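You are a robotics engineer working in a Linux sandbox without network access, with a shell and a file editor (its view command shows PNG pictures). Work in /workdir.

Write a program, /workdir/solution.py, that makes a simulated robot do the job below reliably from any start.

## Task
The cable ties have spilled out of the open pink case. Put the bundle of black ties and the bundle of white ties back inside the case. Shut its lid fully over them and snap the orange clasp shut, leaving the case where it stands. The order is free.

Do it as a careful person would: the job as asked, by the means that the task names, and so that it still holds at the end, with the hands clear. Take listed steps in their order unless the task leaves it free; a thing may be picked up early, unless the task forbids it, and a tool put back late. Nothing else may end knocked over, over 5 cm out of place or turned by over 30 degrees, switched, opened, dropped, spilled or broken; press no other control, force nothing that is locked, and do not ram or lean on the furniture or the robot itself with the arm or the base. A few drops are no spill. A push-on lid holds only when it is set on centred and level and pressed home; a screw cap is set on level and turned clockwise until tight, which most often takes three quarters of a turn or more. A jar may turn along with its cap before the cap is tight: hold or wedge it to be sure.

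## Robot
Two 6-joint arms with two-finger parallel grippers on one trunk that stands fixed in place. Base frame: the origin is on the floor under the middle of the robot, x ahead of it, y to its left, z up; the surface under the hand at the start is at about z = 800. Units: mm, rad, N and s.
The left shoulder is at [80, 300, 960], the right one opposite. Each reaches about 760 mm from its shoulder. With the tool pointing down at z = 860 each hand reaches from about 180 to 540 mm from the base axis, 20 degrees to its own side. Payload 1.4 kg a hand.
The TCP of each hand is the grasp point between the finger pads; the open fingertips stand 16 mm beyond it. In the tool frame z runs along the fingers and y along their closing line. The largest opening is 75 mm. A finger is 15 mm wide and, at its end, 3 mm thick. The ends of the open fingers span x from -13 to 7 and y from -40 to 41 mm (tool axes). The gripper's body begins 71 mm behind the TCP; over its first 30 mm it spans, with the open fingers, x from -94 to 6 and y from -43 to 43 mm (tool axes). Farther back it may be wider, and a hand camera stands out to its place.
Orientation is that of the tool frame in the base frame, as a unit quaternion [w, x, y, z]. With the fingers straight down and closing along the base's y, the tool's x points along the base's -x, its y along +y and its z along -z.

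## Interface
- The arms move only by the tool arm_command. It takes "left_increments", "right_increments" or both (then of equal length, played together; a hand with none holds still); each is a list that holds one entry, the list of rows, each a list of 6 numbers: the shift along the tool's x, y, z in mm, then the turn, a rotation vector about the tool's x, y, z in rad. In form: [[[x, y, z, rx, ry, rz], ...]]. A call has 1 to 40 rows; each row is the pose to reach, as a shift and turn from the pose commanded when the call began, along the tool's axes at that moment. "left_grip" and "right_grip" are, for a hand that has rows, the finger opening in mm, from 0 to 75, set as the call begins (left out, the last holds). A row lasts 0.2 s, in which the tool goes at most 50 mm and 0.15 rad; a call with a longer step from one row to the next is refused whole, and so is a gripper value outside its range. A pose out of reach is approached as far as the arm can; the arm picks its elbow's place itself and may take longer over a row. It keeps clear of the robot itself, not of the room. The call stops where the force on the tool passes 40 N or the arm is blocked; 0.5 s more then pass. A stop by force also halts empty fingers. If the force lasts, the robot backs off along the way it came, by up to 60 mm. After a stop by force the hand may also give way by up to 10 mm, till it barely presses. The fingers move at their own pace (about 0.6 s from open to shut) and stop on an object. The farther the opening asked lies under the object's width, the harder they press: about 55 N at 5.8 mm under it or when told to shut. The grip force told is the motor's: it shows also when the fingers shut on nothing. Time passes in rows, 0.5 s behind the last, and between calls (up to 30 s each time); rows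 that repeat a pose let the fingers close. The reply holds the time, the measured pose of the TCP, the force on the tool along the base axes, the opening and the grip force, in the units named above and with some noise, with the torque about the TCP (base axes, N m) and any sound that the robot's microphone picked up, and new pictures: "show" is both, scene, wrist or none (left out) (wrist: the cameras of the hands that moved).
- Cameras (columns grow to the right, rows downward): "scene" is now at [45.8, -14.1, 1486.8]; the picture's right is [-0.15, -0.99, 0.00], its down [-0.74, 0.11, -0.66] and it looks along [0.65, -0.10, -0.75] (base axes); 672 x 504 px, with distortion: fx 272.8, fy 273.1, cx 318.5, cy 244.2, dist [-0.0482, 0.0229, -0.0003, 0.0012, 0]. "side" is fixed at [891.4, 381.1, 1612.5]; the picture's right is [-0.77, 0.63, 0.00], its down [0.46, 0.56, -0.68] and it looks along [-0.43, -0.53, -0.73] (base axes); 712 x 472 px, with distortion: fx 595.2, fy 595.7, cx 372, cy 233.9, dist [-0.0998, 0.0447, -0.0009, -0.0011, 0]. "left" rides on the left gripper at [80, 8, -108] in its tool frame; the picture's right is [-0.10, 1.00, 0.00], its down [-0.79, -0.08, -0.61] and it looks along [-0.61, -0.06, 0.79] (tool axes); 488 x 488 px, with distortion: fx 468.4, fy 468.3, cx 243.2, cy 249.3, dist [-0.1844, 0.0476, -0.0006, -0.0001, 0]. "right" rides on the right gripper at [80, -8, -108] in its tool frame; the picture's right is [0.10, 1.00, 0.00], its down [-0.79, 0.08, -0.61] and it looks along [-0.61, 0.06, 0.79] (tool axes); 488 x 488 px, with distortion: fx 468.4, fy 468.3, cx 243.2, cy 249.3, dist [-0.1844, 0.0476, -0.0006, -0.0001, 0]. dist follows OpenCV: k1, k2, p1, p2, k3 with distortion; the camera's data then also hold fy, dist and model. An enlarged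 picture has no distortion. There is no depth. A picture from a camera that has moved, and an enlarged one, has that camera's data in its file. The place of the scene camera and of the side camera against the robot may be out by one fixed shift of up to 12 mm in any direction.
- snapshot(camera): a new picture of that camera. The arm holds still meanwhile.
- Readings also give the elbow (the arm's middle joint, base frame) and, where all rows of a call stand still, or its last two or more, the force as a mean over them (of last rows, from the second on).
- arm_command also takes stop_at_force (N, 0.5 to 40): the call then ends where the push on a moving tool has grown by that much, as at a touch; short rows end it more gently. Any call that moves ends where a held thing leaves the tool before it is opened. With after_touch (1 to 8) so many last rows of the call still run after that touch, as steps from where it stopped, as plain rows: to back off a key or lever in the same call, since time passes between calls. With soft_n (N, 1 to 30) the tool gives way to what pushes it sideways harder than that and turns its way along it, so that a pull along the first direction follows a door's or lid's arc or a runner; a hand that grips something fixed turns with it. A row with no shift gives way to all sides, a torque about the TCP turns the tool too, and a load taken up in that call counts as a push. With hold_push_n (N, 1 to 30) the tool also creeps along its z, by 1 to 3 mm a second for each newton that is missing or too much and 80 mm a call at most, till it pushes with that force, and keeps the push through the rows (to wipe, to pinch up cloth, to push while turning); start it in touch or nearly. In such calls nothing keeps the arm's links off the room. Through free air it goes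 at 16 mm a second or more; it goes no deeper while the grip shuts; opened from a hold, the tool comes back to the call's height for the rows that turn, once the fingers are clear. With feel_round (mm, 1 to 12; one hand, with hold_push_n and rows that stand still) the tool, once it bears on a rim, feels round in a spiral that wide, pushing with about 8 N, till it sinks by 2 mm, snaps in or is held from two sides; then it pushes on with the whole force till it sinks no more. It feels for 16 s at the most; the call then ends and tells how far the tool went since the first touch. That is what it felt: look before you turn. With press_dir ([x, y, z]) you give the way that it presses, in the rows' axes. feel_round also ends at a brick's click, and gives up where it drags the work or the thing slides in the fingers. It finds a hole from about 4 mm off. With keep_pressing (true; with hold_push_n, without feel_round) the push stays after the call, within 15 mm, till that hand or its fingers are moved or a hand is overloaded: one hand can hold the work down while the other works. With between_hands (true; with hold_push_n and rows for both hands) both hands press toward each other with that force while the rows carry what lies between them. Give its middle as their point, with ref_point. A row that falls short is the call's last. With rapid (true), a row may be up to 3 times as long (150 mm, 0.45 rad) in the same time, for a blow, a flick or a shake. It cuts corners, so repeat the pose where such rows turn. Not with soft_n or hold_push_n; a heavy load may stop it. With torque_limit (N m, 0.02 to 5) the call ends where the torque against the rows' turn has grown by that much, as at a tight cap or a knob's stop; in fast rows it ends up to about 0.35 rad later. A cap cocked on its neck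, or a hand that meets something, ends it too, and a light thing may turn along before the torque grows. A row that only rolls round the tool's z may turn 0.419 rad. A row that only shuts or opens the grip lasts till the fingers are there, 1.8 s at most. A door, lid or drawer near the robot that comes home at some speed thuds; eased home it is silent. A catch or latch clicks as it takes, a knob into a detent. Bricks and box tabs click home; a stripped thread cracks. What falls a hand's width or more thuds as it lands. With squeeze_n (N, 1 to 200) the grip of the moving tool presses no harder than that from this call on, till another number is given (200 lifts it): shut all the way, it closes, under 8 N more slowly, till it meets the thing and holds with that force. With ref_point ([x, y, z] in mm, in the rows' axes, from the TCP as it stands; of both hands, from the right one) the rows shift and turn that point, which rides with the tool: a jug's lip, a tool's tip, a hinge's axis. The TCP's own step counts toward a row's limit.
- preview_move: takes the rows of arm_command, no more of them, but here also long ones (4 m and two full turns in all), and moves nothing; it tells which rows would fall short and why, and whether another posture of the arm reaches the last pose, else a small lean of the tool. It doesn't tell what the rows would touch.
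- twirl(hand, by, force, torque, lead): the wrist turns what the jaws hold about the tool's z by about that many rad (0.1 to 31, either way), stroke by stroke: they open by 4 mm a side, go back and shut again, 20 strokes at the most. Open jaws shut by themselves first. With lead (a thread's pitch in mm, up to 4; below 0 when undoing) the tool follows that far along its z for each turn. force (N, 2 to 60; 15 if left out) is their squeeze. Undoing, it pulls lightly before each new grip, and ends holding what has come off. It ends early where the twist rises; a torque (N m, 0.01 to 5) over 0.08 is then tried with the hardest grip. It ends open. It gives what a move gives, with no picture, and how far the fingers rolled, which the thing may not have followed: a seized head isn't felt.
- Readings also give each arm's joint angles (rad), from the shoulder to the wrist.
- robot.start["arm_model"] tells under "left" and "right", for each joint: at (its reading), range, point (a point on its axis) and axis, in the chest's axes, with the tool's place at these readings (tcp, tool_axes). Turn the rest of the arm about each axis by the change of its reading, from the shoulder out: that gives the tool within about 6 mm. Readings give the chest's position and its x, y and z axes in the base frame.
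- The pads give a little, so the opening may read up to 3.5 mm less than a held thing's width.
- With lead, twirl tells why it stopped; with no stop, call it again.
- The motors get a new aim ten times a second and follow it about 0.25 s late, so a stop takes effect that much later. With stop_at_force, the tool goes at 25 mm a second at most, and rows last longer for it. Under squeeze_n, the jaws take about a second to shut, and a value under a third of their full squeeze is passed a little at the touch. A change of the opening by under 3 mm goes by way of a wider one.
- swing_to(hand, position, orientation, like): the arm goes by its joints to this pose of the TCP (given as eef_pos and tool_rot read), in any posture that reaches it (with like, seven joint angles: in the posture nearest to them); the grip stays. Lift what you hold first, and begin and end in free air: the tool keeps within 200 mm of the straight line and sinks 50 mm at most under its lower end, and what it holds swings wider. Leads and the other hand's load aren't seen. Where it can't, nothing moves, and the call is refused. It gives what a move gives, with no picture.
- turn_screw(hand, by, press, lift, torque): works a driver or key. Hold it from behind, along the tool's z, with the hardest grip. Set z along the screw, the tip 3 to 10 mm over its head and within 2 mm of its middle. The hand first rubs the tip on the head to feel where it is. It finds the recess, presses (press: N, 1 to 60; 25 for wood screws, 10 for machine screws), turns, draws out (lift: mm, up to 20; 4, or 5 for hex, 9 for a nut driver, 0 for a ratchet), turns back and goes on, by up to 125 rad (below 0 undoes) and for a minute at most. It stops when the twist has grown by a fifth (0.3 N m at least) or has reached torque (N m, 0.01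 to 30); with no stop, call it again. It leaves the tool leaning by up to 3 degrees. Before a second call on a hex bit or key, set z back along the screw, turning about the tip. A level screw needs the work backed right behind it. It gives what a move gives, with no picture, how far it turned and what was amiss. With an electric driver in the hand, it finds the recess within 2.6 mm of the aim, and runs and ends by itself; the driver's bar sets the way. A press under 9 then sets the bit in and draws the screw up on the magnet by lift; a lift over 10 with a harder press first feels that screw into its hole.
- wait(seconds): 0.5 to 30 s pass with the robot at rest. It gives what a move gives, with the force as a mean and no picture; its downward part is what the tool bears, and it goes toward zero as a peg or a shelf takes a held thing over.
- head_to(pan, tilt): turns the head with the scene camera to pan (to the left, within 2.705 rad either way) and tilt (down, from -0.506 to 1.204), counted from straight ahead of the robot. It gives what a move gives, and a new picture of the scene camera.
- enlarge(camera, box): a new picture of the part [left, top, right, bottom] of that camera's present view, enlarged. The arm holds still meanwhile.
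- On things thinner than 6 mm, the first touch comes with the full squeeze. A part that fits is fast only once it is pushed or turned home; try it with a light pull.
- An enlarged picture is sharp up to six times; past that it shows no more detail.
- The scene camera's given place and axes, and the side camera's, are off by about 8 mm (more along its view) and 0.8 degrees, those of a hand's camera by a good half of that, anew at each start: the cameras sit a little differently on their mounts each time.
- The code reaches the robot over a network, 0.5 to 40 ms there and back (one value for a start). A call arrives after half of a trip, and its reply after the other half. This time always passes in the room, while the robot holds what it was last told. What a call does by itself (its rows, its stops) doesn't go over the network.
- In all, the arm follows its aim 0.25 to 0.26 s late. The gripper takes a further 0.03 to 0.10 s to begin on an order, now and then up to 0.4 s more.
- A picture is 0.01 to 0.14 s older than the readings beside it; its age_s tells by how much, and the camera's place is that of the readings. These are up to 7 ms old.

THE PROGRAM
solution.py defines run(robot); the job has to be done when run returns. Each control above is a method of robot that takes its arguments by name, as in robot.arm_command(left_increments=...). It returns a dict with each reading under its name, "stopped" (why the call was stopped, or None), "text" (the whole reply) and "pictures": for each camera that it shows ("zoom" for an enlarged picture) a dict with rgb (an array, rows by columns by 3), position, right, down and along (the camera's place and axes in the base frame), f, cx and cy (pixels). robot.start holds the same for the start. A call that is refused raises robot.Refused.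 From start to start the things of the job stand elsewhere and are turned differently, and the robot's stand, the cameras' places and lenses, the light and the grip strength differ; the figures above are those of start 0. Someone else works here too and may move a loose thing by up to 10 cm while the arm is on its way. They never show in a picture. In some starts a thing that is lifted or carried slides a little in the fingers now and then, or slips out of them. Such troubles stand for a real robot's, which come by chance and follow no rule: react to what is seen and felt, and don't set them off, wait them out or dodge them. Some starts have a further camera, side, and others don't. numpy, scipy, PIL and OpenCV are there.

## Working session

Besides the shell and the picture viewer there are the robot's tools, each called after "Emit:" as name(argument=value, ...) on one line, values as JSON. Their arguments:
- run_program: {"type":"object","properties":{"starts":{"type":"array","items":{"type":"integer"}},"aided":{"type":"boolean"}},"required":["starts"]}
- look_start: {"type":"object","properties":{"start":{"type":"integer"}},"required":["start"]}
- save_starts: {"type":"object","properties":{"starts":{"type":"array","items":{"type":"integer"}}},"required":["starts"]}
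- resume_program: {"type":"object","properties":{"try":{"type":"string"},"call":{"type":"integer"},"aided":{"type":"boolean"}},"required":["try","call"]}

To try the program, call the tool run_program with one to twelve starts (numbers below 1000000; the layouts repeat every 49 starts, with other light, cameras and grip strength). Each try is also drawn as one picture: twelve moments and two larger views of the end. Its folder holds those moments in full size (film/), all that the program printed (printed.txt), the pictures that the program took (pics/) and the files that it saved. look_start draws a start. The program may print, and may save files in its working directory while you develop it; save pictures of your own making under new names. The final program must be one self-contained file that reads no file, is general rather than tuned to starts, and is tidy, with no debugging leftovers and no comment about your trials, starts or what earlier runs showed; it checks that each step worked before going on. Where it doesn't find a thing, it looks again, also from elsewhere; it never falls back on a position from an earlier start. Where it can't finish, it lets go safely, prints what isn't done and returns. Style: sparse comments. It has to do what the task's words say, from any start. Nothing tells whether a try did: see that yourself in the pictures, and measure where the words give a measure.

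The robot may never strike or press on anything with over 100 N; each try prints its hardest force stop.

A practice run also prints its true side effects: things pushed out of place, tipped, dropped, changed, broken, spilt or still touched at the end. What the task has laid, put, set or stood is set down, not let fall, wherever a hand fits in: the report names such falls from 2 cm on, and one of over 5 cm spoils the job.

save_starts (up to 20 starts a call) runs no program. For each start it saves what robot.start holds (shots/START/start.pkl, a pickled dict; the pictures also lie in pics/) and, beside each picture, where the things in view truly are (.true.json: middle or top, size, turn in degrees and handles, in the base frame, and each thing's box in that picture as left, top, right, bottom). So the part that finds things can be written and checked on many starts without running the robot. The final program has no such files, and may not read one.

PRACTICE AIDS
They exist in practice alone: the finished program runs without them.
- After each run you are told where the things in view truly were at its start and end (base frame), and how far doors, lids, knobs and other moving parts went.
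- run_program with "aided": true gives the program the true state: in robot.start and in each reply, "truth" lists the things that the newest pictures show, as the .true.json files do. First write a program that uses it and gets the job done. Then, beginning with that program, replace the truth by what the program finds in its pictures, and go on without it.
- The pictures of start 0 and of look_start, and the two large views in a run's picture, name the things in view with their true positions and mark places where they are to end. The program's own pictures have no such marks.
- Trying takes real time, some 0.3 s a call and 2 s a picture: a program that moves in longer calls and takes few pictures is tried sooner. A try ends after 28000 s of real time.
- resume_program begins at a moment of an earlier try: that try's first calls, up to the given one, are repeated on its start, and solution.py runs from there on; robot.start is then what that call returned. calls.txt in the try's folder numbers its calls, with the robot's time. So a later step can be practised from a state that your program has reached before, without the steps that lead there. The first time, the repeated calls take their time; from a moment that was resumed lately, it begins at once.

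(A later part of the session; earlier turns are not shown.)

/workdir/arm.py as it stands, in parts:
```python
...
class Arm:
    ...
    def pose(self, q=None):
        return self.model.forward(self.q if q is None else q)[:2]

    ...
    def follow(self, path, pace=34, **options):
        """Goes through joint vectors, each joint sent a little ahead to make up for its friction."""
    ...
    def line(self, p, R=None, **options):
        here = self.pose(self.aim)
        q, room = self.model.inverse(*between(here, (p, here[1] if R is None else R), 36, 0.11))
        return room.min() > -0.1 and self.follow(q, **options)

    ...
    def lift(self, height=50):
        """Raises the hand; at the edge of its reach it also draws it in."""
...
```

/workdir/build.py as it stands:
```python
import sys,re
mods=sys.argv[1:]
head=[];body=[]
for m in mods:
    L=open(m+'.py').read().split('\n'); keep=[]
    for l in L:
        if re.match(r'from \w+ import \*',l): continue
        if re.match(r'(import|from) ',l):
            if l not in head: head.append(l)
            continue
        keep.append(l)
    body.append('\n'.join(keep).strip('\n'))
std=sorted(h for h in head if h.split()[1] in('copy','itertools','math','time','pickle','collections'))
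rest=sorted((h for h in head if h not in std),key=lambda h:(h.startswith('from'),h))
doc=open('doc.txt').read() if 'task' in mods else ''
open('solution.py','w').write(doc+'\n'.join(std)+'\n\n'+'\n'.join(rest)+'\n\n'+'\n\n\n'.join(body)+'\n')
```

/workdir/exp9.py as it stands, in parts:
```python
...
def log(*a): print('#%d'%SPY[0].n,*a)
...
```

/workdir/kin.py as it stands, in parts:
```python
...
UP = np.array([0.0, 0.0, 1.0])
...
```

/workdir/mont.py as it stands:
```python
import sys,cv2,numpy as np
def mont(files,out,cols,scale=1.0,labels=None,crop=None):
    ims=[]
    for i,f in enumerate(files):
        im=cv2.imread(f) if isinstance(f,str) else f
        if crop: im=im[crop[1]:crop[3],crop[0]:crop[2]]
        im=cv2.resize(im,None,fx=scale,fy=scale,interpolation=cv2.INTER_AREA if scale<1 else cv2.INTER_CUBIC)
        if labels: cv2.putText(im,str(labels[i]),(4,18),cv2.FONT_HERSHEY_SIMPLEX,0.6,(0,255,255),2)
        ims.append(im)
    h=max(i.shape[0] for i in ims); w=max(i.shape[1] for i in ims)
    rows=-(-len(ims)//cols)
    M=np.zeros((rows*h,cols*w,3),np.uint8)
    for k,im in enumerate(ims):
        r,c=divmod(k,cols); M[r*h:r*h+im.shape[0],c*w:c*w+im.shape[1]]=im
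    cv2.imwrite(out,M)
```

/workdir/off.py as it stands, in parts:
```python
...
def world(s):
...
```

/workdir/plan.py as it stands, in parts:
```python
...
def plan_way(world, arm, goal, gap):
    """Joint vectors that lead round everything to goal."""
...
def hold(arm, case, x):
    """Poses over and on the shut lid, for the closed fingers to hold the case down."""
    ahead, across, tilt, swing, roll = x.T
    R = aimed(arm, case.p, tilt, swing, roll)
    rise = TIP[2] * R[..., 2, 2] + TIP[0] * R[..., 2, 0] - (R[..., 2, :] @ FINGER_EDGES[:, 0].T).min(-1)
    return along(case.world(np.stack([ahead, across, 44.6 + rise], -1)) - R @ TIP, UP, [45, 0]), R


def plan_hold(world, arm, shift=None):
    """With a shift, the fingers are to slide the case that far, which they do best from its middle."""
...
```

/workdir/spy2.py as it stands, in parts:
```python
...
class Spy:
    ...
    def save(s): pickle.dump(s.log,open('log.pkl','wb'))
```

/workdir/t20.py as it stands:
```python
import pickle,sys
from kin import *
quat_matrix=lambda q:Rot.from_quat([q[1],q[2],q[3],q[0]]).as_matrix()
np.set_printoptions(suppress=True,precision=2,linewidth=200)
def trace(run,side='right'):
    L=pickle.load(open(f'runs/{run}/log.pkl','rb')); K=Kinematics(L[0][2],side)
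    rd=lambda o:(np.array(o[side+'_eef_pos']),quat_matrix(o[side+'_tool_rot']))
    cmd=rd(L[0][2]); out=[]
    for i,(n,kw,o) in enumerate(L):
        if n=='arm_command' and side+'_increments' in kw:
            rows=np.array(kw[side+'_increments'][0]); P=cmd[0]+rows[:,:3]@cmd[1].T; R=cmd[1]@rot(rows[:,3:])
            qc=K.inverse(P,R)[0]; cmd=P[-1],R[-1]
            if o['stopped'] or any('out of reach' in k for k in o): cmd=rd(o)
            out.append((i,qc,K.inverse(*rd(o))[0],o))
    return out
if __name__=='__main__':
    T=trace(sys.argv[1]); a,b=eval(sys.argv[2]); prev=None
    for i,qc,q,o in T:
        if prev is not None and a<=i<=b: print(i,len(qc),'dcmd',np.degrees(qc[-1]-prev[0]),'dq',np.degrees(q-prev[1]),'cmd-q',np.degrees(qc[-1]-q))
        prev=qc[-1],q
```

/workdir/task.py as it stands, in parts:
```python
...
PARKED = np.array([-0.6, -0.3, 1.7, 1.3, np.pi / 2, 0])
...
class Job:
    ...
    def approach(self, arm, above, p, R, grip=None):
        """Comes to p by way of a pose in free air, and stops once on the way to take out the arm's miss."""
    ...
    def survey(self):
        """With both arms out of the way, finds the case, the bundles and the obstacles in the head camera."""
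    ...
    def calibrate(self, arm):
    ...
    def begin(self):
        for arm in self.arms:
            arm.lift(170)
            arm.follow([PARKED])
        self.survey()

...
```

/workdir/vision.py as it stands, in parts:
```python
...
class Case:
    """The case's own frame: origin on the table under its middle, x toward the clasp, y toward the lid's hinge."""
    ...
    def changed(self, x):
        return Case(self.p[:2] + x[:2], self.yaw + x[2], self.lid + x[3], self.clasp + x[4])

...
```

```bash
cd /workdir; grep -v survey runs/022_start44/printed.txt | head -40 | cut -c1-150; echo; grep -v survey runs/022_start33/printed.txt | head -24 | cut -c1-150; python3 - <<'EOF'
import pickle,numpy as np
from mont import mont
L=pickle.load(open('runs/022_start44/log.pkl','rb'))
I=[i for i,l in enumerate(L) if l[0]=='snapshot']; print(I)
ims=[list(L[i][2]['pictures'].values())[0]['rgb'][...,::-1].copy() for i in I[4:]]
mont(ims,'v/a.png',4,.85,I[4:])
EOF
```

```text
#4 plan_lid right [-46.18  24.03   0.75   0.26   0.     0.18] 4.2
#6 look case 692 1.0 [ 0.  -0.1  0. ] [109.8  70.4]
#8 look case 992 1.0 [-0.1 -0.2  0. ] [109.7  69.7]
#8 plan_lid right [-46.47  24.07   0.84   0.29  -0.01  -0.01] 4.7
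   # 13 None {'heard': 'thud'}
#17 lid 0.28010193824827556 case d[ 0. -2.  0.] dyaw 1.0 tilt 0 lid -0.0 clasp 70.0
#17 slide [-43.8  10.5   0. ] case d[ 0. -2.  0.] dyaw 1.0 tilt 0 lid -0.0 clasp 70.0
#17 plan_hold right [-0.26 -0.54  0.51  0.05 -0.08] 1.8
#28 slide [-31.4   5.8   0. ] case d[-12.   3.   0.] dyaw 1.0 tilt 0 lid -0.0 clasp 70.0
#28 plan_hold right [ 0.57  0.36  0.44 -0.02 -0.5 ] 1.7
#39 slide [-23.4   4.2   0. ] case d[-20.   4.   0.] dyaw 1.0 tilt 0 lid -0.0 clasp 70.0
#39 plan_hold right [-0.26  0.82  0.41  0.01 -0.37] 1.5
#50 share 39 right True
#52 look case 360 1.0 [ 0.  -0.1  0. ] [-0.1 69.5]
#54 look case 524 1.0 [0.7 0.9 0. ] [-0. 70.]
#61 look case 396 1.0 [ 1.8 -1.5  0. ] [-1.1 74.4]
#61 clasp True 74.4406532311499 case d[-23.   5.   0.] dyaw 1.0 tilt 0 lid -0.0 clasp 70.0
#61 hook [ 7.25  0.64 -0.31  1.86] 53 2.1642589701805557
   # 69 None {'right hand out of reach, approached as far as the arm can': 'row 8 (row 8: the arm would meet the other arm; short by 12.0 mm and 0.035
#71 look case 200 1.0 [-6.7  3.3  0. ] [-1.1 62.4]
#71 clasp True 62.40399140797525 case d[-29.   5.   0.] dyaw 1.0 tilt 0 lid -0.0 clasp 55.2
#71 hook [11.41  0.63 -0.33  1.9 ] 14 1.9604139624659924
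#82 look case 360 0.99 [-2.9 -1.9  0. ] [-1.4  9.2]
#82 clasp True 9.234741598095907 case d[-32.   5.   0.] dyaw 0.0 tilt 0 lid -0.0 clasp 3.8
#82 hook [12.    0.79  0.03  0.16] 4 0.9110110998875658
#93 look case 264 0.99 [-5.5 -0.1  0. ] [1.7 9.2]
#93 clasp True 9.234741598095907 case d[-38.   5.   0.] dyaw -1.0 tilt 0 lid -0.0 clasp 0.0
#93 hook [12.    0.76  0.02  0.23] 5 0.8751875511697997
#104 look case 344 0.99 [-7.6  0.8  0. ] [0.5 6.5]
#104 clasp True 6.501100345177069 case d[-46.   6.   0.] dyaw -1.0 tilt 0 lid -0.0 clasp 0.0
#109 share 6 right True
#117 look case 360 0.99 [ 8.4 -9.5  0. ] [3.2 6. ]
#117 clasp True 5.97653485423265 case d[-38.  -4.   0.] dyaw -1.0 tilt 0 lid -0.0 clasp 0.0
#117 hook [12.    0.74  0.04  0.29] 5 0.7931921643880973
#128 look case 356 1.0 [-0.7 -2.   0. ] [0.5 6. ]
#128 clasp True 5.97653485423265 case d[-39.  -4.   0.] dyaw -1.0 tilt 0 lid -0.0 clasp 0.0
#128 hook [12.    0.73  0.05  0.21] 4 0.7848093877814413
#139 look case 356 1.0 [-0.8  1.5  0. ] [0.3 6. ]
#139 clasp True 5.97653485423265 case d[-40.  -5.   0.] dyaw -1.0 tilt 0 lid -0.0 clasp 0.0
#144 slide [-32.8  30.8   0. ] case d[-40.  -5.   0.] dyaw -1.0 tilt 0 lid -0.0 clasp 0.0

#4 plan_lid right [-45.12  24.21   0.83   0.34   0.02   0.35] 5.1
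#6 look case 664 1.0 [0. 0. 0.] [110.   70.5]
#8 look case 900 1.0 [0.1 1.  0. ] [109.9  69.9]
#8 plan_lid right [-44.66  24.15   0.88   0.42   0.02   0.  ] 5.3
   # 12 None {'heard': 'thud'}
#17 lid 0.17746949608930582 case d[ 0. -4.  0.] dyaw 2.0 tilt 0 lid -0.0 clasp 70.0
#17 slide [-43.8  10.2   0. ] case d[ 0. -4.  0.] dyaw 2.0 tilt 0 lid -0.0 clasp 70.0
#17 plan_hold right [-0.64 -0.37  0.59 -0.02  0.03] 2.0
#30 slide [-28.4   6.6   0. ] case d[-15.   0.   0.] dyaw 2.0 tilt 0 lid -0.0 clasp 70.0
#30 plan_hold right [-0.45  0.62  0.53 -0.    0.2 ] 1.8
#40 slide [-23.1   3.3   0. ] case d[-20.   3.   0.] dyaw 2.0 tilt 0 lid -0.0 clasp 70.0
#40 plan_hold right [ 0.41  0.28  0.55 -0.01 -0.1 ] 1.8
#53 share 56 right True
#55 look case 312 0.99 [-0. -0.  0.] [-0.1 69.8]
#57 look case 516 0.99 [ 0.8 -0.4  0. ] [ 0.  69.6]
#67 look case 240 1.0 [ 1.5 -1.5  0. ] [ 0.1 69.6]
#67 clasp True 69.64814729428456 case d[-26.   5.   0.] dyaw 2.0 tilt 0 lid -0.0 clasp 70.0
#67 hook [ 8.3   0.76 -0.29  1.78] 56 2.1842218397389206
#76 look case 340 1.0 [-6.2  0.9  0. ] [-0.5 71.5]
#76 clasp True 71.52242488427892 case d[-32.   5.   0.] dyaw 2.0 tilt 0 lid -0.0 clasp 70.0
#76 hook [11.69  0.74 -0.27  1.84] 53 2.1925489124104725
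#86 look case 328 1.0 [-4.9  2.1  0. ] [-0.3 70.8]
#86 clasp True 70.75158330564975 case d[-36.   7.   0.] dyaw 1.0 tilt 0 lid -0.0 clasp 69.4
#91 slide [-34.3  29.1   0. ] case d[-36.   7.   0.] dyaw 1.0 tilt 0 lid -0.0 clasp 69.4
[6, 8, 52, 54, 61, 71, 82, 93, 104, 117, 128, 139, 190, 201, 212]
```

View /workdir/v/a.png

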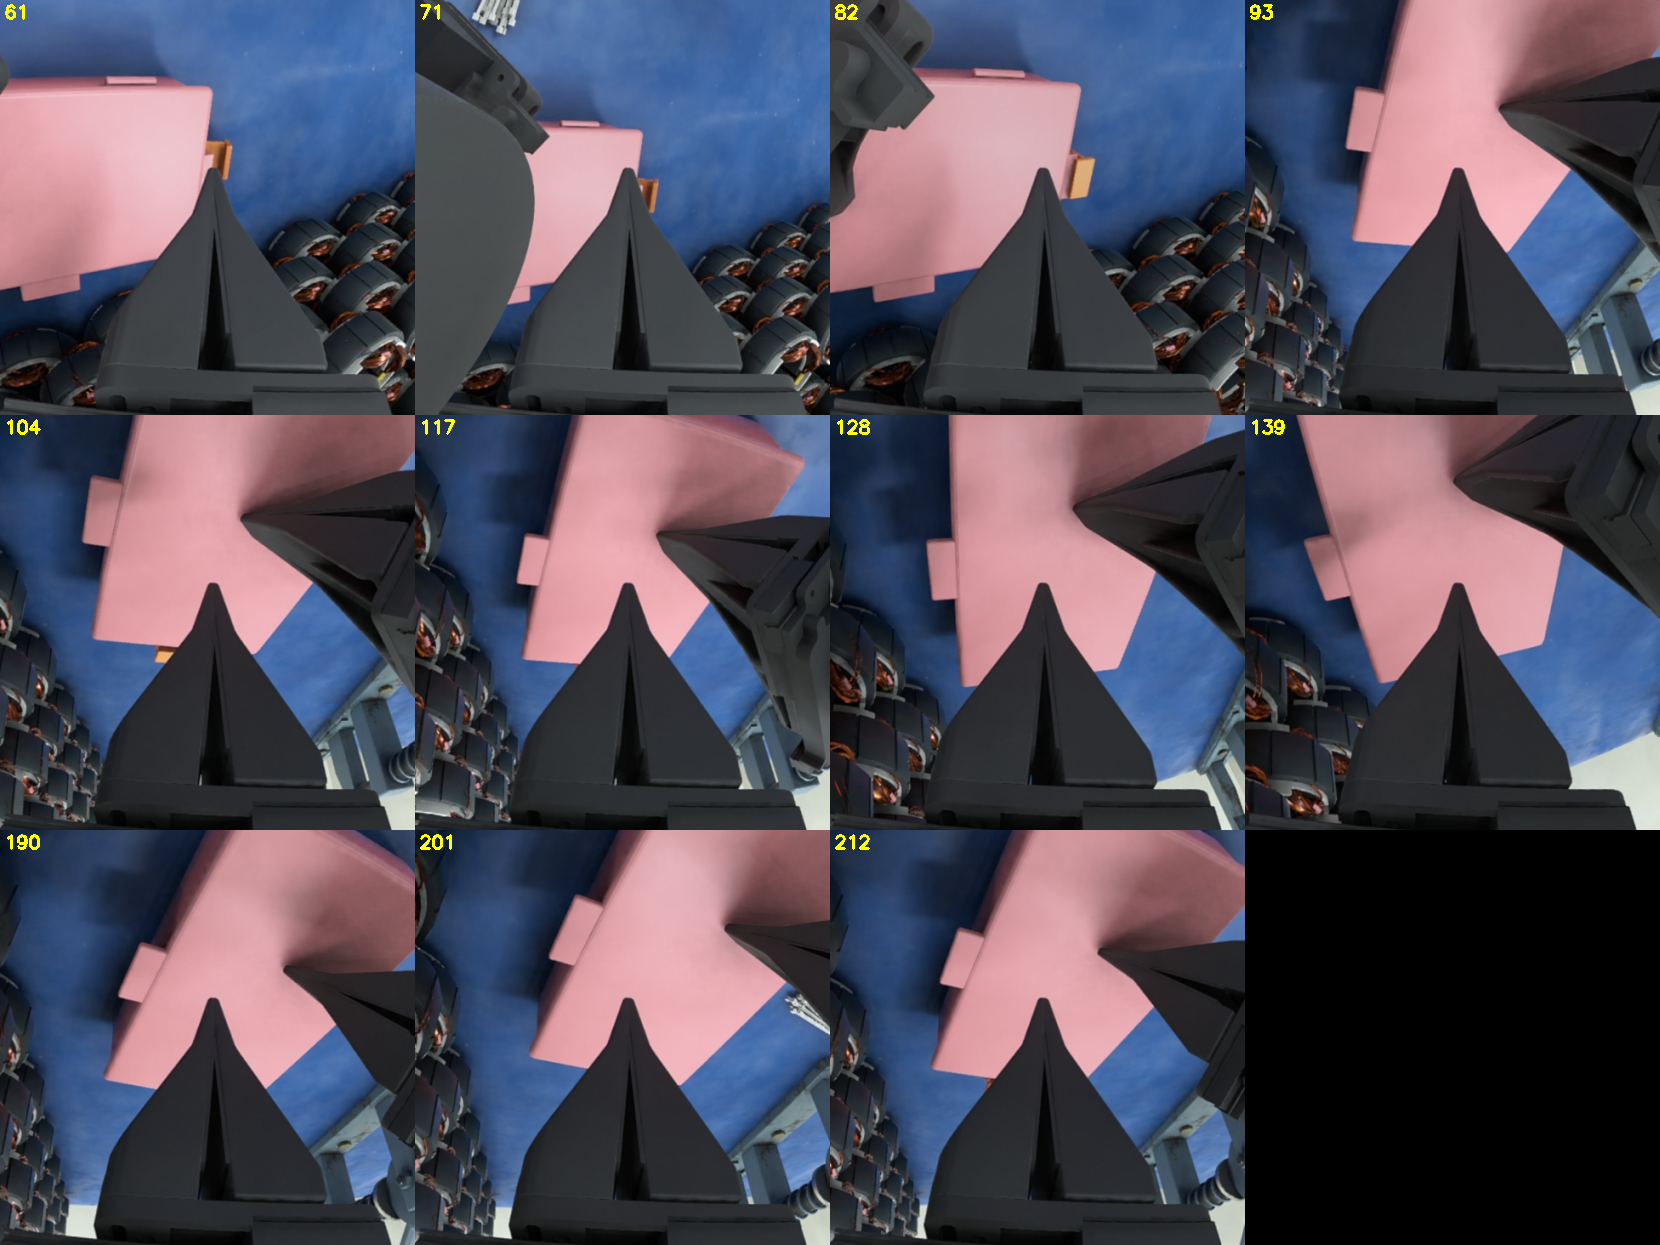

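```bash
cd /workdir; cat t24.py; python3 - <<'EOF'
import pickle,numpy as np
np.set_printoptions(suppress=True,precision=1,linewidth=200)
for run,rs in(('022_start44',((18,26),(29,37),(145,155),(218,228))),('022_start33',((156,166),(169,177)))):
  L=pickle.load(open(f'runs/{run}/log.pkl','rb'))
  for a,b in rs:
    print()
    for i in range(a,b):
        n,kw,o=L[i]
        if n=='arm_command':
            inc=np.array(kw['right_increments'][0]); print(i,len(inc),inc[-1,:3],'|',np.array(o['right_eef_pos']),np.array(o['right_contact_force']))
EOF
```

```text
from t20 import *
run=sys.argv[1]; side=sys.argv[3] if len(sys.argv)>3 else 'right'
T=trace(run,side); L=pickle.load(open(f'runs/{run}/log.pkl','rb')); K=Kinematics(L[0][2],side); a,b=eval(sys.argv[2])
J=lambda o:np.array(o[side+'_joint angles'])[[0,1,3,4,5,6]]
for i,qc,q,o in T:
    if a<=i<=b: print(i,len(qc),'q',J(o),'cmd-q',np.degrees(qc[-1]-J(o)).round(1),'p',o[side+'_eef_pos'],'p-cmd',(K.forward(J(o))[0]-K.forward(qc[-1])[0]).round(1),'F',o[side+'_contact_force'],o[side+'_finger_gap'])

18 19 [-68.  420.4 220.9] | [ 614.4 -178.1  908. ] [-11.9  -2.7  -1.9]
19 3 [13.6  0.5 19.2] | [ 615.8 -176.6  876.4] [14.9  3.7  0.9]
20 1 [-1.5 -2.1 -0.9] | [ 615.7 -178.   876. ] [-2.2 -0.7 -2. ]
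21 1 [-1.5 -0.4 -0.9] | [ 617.3 -177.8  876.5] [-2.5 -0.3 -1.5]
22 4 [ 9.8  0.4 13.6] | [ 617.2 -177.9  864.6] [6.  1.5 1. ]
23 7 [15.5  0.5 22.8] | [ 622.9 -177.1  862.3] [3.8 0.7 7.6]
24 13 [ 24.9  26.2 -27.5] | [ 590.2 -167.2  862.8] [ 2.  -0.5  1.2]
25 4 [-50.8  -9.4 -52.6] | [ 592.4 -169.8  912.3] [-0.8 -1.2 -2.9]

29 18 [-53.  421.8 215.5] | [ 606.7 -169.1  910.9] [-10.9  -3.4  -2.9]
30 3 [10.2  6.3 20.2] | [ 603.8 -168.6  873. ] [9.7 2.2 0.8]
31 1 [-2.  -4.1 -3. ] | [ 606.4 -169.6  877.4] [ 8.5  2.1 -0.9]
32 4 [ 6.   3.7 11.8] | [ 606.4 -170.4  867.3] [-2.9  0.1 -0.3]
33 1 [0.6 2.2 2.3] | [ 606.2 -169.6  867.1] [-0.2 -0.2 -0.8]
34 7 [12.1  7.5 24.4] | [ 610.8 -168.2  862.9] [3.7 1.5 6.2]
35 9 [ 10.2  22.  -21.4] | [ 592.3 -163.9  863.6] [11.9  3.   1.5]
36 4 [-37.3 -31.7 -56.1] | [ 593.2 -165.9  913.3] [ 0.6 -0.2 -2. ]

145 18 [-43.4 396.4 206.8] | [ 573.6 -176.4  904.2] [-1.6 -0.1 -1.3]
146 3 [ 9.9 -0.9 21.6] | [ 570.8 -174.7  868.4] [6.4 1.8 0.4]
147 1 [-7.6 -6.4 -4.9] | [ 575.6 -178.8  872.8] [ 6.9  1.3 -0.6]
148 1 [-3.2 -0.2 -3.4] | [ 578.9 -179.4  875.9] [7.4 2.4 0. ]
149 1 [ 2.   0.6 -1.9] | [ 576.5 -180.4  877.7] [-9.  -1.9 -1.9]
150 4 [ 6.5 -0.6 13.7] | [ 576.  -179.7  865.6] [-2.7 -0.4 -1.3]
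151 1 [-1.9 -0.2 -0.9] | [ 579.2 -179.2  870.3] [10.6  2.8  0.6]
152 7 [11.6 -1.  24.4] | [ 577.4 -178.7  861.8] [-10.2  -1.3   3. ]
153 12 [ 22.8  39.3 -14. ] | [ 561.  -150.   863.3] [11.6  2.6  2.9]
154 4 [-40.5  -4.  -60.6] | [ 561.4 -149.9  913.5] [-4.8 -1.  -2. ]

218 17 [-26.3 400.9 198.9] | [ 560.  -157.2  900.6] [-1.  -0.6  1.3]
219 3 [20.4  6.  28.5] | [ 558.7 -158.1  869.9] [-4.8 -2.   0.9]
220 1 [ -6.1 -10.2  -7.1] | [ 562.4 -163.9  871.2] [ 6.6  1.4 -0.6]
221 1 [-5.5 -3.  -7.4] | [ 565.  -165.6  875.7] [7.7 3.5 0.1]
222 1 [-0.2  0.5 -2.7] | [ 564.4 -165.9  878.3] [6.6 1.7 1.2]
223 4 [14.   4.2 20.2] | [ 563.7 -166.   869.2] [0.5 0.6 2.1]
224 1 [-0.2  1.2  1.5] | [ 562.9 -165.7  864.6] [-1.4 -0.8  0.5]
225 7 [ 9.3  2.9 16.7] | [ 571.4 -163.6  862.3] [2.7 0.  6.2]
226 15 [-37.8 -34.6  19.8] | [ 619.1 -172.3  862.6] [-9.8 -0.6  1.9]
227 4 [-41.6  -5.  -65.2] | [ 619.1 -170.3  918.6] [-9.8 -2.5 -3.1]

156 18 [-32.1 440.7 201.6] | [ 592.7 -136.6  908.8] [-10.2  -3.8  -1.4]
157 3 [24.8  1.1 25.7] | [ 593.6 -137.   879.6] [ 0.6 -0.1  1.6]
158 1 [-1.2 -2.8  0.1] | [ 593.9 -138.   876.8] [-2.7 -0.2  1. ]
159 1 [-3.3 -0.9 -2.3] | [ 594.5 -139.1  877.2] [-4.8 -1.1 -0.3]
160 1 [-3.4  0.7 -2.3] | [ 596.1 -138.3  878.2] [-3.  -1.2 -0.1]
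161 3 [12.1  0.6 12.4] | [ 597.7 -137.8  871.3] [ 0.2 -0.3  2. ]
162 1 [3.6 1.6 0.6] | [ 593.9 -139.   864.7] [-9.9 -2.7  0.8]
163 7 [10.3  0.5 15.3] | [ 601.9 -135.4  864. ] [0.6 0.2 4.6]
164 16 [-32.9 -45.1  19.9] | [ 647.5 -161.   864.6] [-1.7  0.8  2.3]
165 4 [-51.3   6.6 -58.6] | [ 644.6 -159.5  910.2] [ 0.9  0.5 -3.4]

169 19 [-60.2 454.3 215. ] | [ 628.7 -148.3  909.9] [-13.8  -3.1  -2.7]
170 3 [24.  -0.3 26.4] | [ 626.  -148.1  871.3] [-4.4 -0.4  0.1]
171 1 [-9.3  0.4 -6. ] | [ 628.8 -146.3  876.8] [-1.2 -1.5 -1.5]
172 1 [-3.6 -0.8 -4.2] | [ 630.  -146.3  879.5] [-3.6 -1.1 -1.6]
173 3 [14.7 -0.1 15.5] | [ 630.2 -146.   868.6] [8.9 2.2 1. ]
174 7 [11.2 -0.3 15.2] | [ 637.  -143.6  864.7] [7.  2.  4.7]
175 7 [ -8.8 -28.3   0.2] | [ 647.5 -162.7  864.6] [-12.9  -2.    0.7]
176 4 [-48.    8.2 -54.7] | [ 648.1 -161.9  917.9] [-13.2  -2.7  -3.8]
```

```bash
cd /workdir; cat > exp11.py <<'EOF'
SPY=[]
def log(*a):
    if a[0] not in('survey',): print('#%d'%SPY[0].n,*a)
def run(robot):
    S=Spy(robot); SPY.append(S); job=Job(S)
    try:
        job.world.case=Case((614,-165),np.radians(-13),0.)
        job.survey()
        arm=job.arms[0]; job.calibrate(arm)
        for depth,pace in((16,12),(30,4),(30,12),(45,6)):
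          for d in (np.array([-45.,10,0]),np.array([45.,-10,0])):
            y,_=plan_hold(job.world,arm,d); p,R=hold(arm,job.world.case,y)
            c0=np.array(S.T['pink case']['centre']); y0=S.T['pink case']['yaw']
            job.approach(arm,p[0],p[1]+3*UP,R,0); arm.line(p[1]-depth*UP,R,pace=3,show='scene'); a=arm.pose()[0]; c1=np.array(S.T['pink case']['centre']); F=arm.reply['right_contact_force']
            arm.line(arm.pose(arm.aim)[0]+d,pace=pace,show='scene'); b=arm.pose()[0]; c2=np.array(S.T['pink case']['centre']); F2=arm.reply['right_contact_force']
            arm.lift(); arm.follow([arm.aim],show='scene'); c3=np.array(S.T['pink case']['centre'])
            log(depth,pace,'press moved',c1-c0,'finger',(b-a).round(),'case',c2-c1,'lift',c3-c2,'yaw',S.T['pink case']['yaw']-y0,F,F2)
            job.world.case=job.world.case.changed([*(c3-c0)[:2],np.radians(S.T['pink case']['yaw']-y0),0,0])
    finally: S.save()
EOF
python3 build.py kin vision arm world plan task spy2 exp11; sed -n 14,20p runs/022_start44/calls.txt | cut -c1-150
```

```text
14 38.9 s arm_command
15 45.2 s arm_command
16 46.2 s head_to
17 46.3 s enlarge
18 71.6 s arm_command
19 72.9 s arm_command
20 73.7 s arm_command
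```

Emit:
resume_program(try="022_start44", call=16, aided=true)

```text
start 44: the program crashed; ended at 46 s after 0 calls; force stops 0; side effects: none; picture: runs/023_start44/film.png
truly, at the start (base frame, mm): black cable tie bundle middle [361.0, 3.0, 806.0], turned 26.0 degrees; pink case middle [623.0, -175.0, 818.0], turned -13.0 degrees; white cable tie bundle middle [647.0, 5.0, 806.0], turned -119.0 degrees; pink case lid middle [642.0, -95.0, 889.0], turned to 110.0 degrees (shut 0.0, open 110.0); orange case clasp middle [733.0, -200.0, 815.0], turned to 70.0 degrees (shut 0.0, open 70.0); wound stator middle [370.0, -329.0, 824.0], turned 178.0 degrees; wound stator middle [414.0, -330.0, 861.0], turned -92.0 degrees; wound stator middle [325.0, -422.0, 824.0], turned 179.0 degrees; wound stator middle [369.0, -421.0, 861.0], turned -88.0 degrees; wound stator middle [458.0, -329.0, 898.0], turned 179.0 degrees; green pen middle [292.0, 208.0, 804.0], turned -110.0 degrees; wound stator middle [413.0, -422.0, 898.0], turned -180.0 degrees; wound stator middle [458.0, -330.0, 824.0], turned -89.0 degrees; wound stator middle [413.0, -422.0, 824.0], turned 179.0 degrees; wound stator middle [457.0, -423.0, 861.0], turned 178.0 degrees; wound stator middle [502.0, -329.0, 861.0], turned 179.0 degrees
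truly, at the end (base frame, mm): black cable tie bundle middle [361.0, 3.0, 806.0], turned 26.0 degrees; pink case middle [623.0, -178.0, 818.0], turned -12.0 degrees; white cable tie bundle middle [647.0, 5.0, 806.0], turned -119.0 degrees; pink case lid middle [624.0, -179.0, 841.0], turned to -0.0 degrees (shut 0.0, open 110.0); orange case clasp middle [733.0, -200.0, 815.0], turned to 70.0 degrees (shut 0.0, open 70.0); wound stator middle [372.0, -513.0, 898.0], turned 179.0 degrees; wound stator middle [416.0, -515.0, 935.0], turned 178.0 degrees; wound stator middle [413.0, -422.0, 898.0], turned -180.0 degrees; wound stator middle [329.0, -514.0, 861.0], turned 179.0 degrees; wound stator middle [369.0, -421.0, 861.0], turned -88.0 degrees; wound stator middle [459.0, -514.0, 972.0], turned 180.0 degrees; wound stator middle [457.0, -421.0, 935.0], turned 179.0 degrees; wound stator middle [325.0, -422.0, 824.0], turned 179.0 degrees; wound stator middle [285.0, -514.0, 824.0], turned -88.0 degrees; wound stator middle [402.0, -606.0, 935.0], turned -90.0 degrees; wound stator middle [358.0, -606.0, 898.0], turned 180.0 degrees
truly, parts that move: pink case lid turns from 0 (shut) to 110 (open) degrees: 110 at the start, -0 to 110 on the way, -0 at the end; orange case clasp turns from 0 (shut) to 70 (open) degrees: 70 at the start, 70 to 70 on the way, 70 at the end; black-grip vice lever turns from 0 (shut) to 100 (open) degrees: 0 at the start, 0 to 0 on the way, 0 at the end; black-grip vice jaw slides from -14 (shut) to 2 (open) mm: -0 at the start, -0 to -0 on the way, -0 at the end
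Traceback (most recent call last):
  File "solution.py", line 1395, in run
    job.survey()
    ~~~~~~~~~~^^
  File "solution.py", line 1050, in survey
    self.park(arm)
    ~~~~~~~~~^^^^^
  File "solution.py", line 1028, in park
    arm.follow(plan_way(self.world, arm, PARKED, arm.gap))
               ~~~~~~~~^^^^^^^^^^^^^^^^^^^^^^^^^^^^^^^^^^
  File "solution.py", line 780, in plan_way
    usual = max(world.crowding(arm, np.array([arm.aim, goal]), gap).max() + 1, -14)
                ~~~~~~~~~~~~~~^^^^^^^^^^^^^^^^^^^^^^^^^^^^^^^^^^^^^
  File "solution.py", line 674, in crowding
    near = np.minimum(self.room.distance(balls), balls[..., 2] - TABLE + 12 * low)
                      ^^^^^^^^^^^^^^^^^^
AttributeError: 'NoneType' object has no attribute 'distance'
```

```bash
cd /workdir; python3 - <<'EOF'
s=open('task.py').read()
s=s.replace("            arm.follow(plan_way(self.world, arm, PARKED, arm.gap))","            arm.follow(plan_way(self.world, arm, PARKED, arm.gap) if self.world.room else [PARKED])")
s=s.replace("""            arm.lift(170)
            arm.follow([PARKED])
""","""            arm.lift(170)
""")
open('task.py','w').write(s)
EOF
python3 build.py kin vision arm world plan task spy2 exp11
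```

```text
(no output)
```

Emit:
resume_program(try="022_start44", call=16, aided=true)

```text
start 44: the program ran to its end; ended at 190 s after 89 calls; force stops 0; side effects: tie case was pushed out of place; picture: runs/024_start44/film.png
truly, at the start (base frame, mm): black cable tie bundle middle [361.0, 3.0, 806.0], turned 26.0 degrees; pink case middle [623.0, -175.0, 818.0], turned -13.0 degrees; white cable tie bundle middle [647.0, 5.0, 806.0], turned -119.0 degrees; pink case lid middle [642.0, -95.0, 889.0], turned to 110.0 degrees (shut 0.0, open 110.0); orange case clasp middle [733.0, -200.0, 815.0], turned to 70.0 degrees (shut 0.0, open 70.0); wound stator middle [370.0, -329.0, 824.0], turned 178.0 degrees; wound stator middle [414.0, -330.0, 861.0], turned -92.0 degrees; wound stator middle [325.0, -422.0, 824.0], turned 179.0 degrees; wound stator middle [369.0, -421.0, 861.0], turned -88.0 degrees; wound stator middle [458.0, -329.0, 898.0], turned 179.0 degrees; green pen middle [292.0, 208.0, 804.0], turned -110.0 degrees; wound stator middle [413.0, -422.0, 898.0], turned -180.0 degrees; wound stator middle [458.0, -330.0, 824.0], turned -89.0 degrees; wound stator middle [413.0, -422.0, 824.0], turned 179.0 degrees; wound stator middle [457.0, -423.0, 861.0], turned 178.0 degrees; wound stator middle [502.0, -329.0, 861.0], turned 179.0 degrees
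truly, at the end (base frame, mm): black cable tie bundle middle [361.0, 3.0, 806.0], turned 26.0 degrees; pink case middle [709.0, -158.0, 818.0], turned -11.0 degrees; white cable tie bundle middle [647.0, 5.0, 806.0], turned -119.0 degrees; pink case lid middle [709.0, -158.0, 841.0], turned to -0.0 degrees (shut 0.0, open 110.0); orange case clasp middle [819.0, -179.0, 815.0], turned to 70.0 degrees (shut 0.0, open 70.0); wound stator middle [722.0, -329.0, 898.0], turned 179.0 degrees; wound stator middle [766.0, -331.0, 935.0], turned 180.0 degrees; wound stator middle [766.0, -330.0, 861.0], turned -180.0 degrees; wound stator middle [810.0, -330.0, 898.0], turned -88.0 degrees; wound stator middle [678.0, -330.0, 935.0], turned 178.0 degrees; wound stator middle [722.0, -330.0, 824.0], turned -90.0 degrees; wound stator middle [678.0, -329.0, 861.0], turned -92.0 degrees; wound stator middle [810.0, -330.0, 824.0], turned -91.0 degrees; wound stator middle [854.0, -330.0, 935.0], turned -178.0 degrees; wound stator middle [854.0, -330.0, 861.0], turned 180.0 degrees; wound stator middle [634.0, -329.0, 898.0], turned -92.0 degrees
truly, parts that move: pink case lid turns from 0 (shut) to 110 (open) degrees: 110 at the start, -0 to 110 on the way, -0 at the end; orange case clasp turns from 0 (shut) to 70 (open) degrees: 70 at the start, 70 to 70 on the way, 70 at the end; black-grip vice lever turns from 0 (shut) to 100 (open) degrees: 0 at the start, 0 to 0 on the way, 0 at the end
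#5 look case 304 1.0 [ 0.  -0.1  0. ] [ 1.  59.8]
#7 look case 652 1.0 [-0.3  0.5  0. ] [-0.1 59.4]
#16 16 12 press moved [8. 2. 0.] finger [-37.  11.   1.] case [-36.   7.   0.] lift [-2.  0.  0.] yaw 0.0 [-8.4, -2.0, 3.1] [7.1, 1.3, 1.8]
#26 16 12 press moved [5. 1. 0.] finger [45. -6.  1.] case [45. -5.  0.] lift [0. 0. 0.] yaw 1.0 [-2.5, -0.5, 4.5] [-9.5, -0.5, 1.3]
#36 30 4 press moved [17.  4.  0.] finger [-33.   9.   0.] case [-30.   6.   0.] lift [-10.  -1.   0.] yaw 0.0 [2.5, 0.2, 8.9] [10.3, 1.2, 3.0]
#46 30 4 press moved [15.  3.  0.] finger [44. -6.  1.] case [42. -3.  0.] lift [0. 0. 0.] yaw 0.0 [-2.0, 0.1, 7.3] [-10.3, -1.4, 3.6]
#56 30 12 press moved [13.  4.  0.] finger [-40.  13.   1.] case [-1.  0.  0.] lift [-5.  0.  0.] yaw 0.0 [8.4, 1.6, 4.1] [6.5, 1.1, 3.0]
#67 30 12 press moved [12.  2.  0.] finger [43. -9. -0.] case [9. 1. 0.] lift [-1.  0.  0.] yaw 0.0 [-0.1, -0.8, 4.6] [-10.8, -1.0, 3.3]
#78 45 6 press moved [0. 0. 0.] finger [-41.  15.  -0.] case [0. 0. 0.] lift [0. 0. 0.] yaw 0.0 [1.6, 0.6, 5.4] [5.7, 1.5, 3.5]
#89 45 6 press moved [0. 0. 0.] finger [43. -7.  1.] case [5. 0. 0.] lift [ 0. -1.  0.] yaw 0.0 [0.8, 0.6, 5.2] [-14.2, -1.2, 4.1]
```

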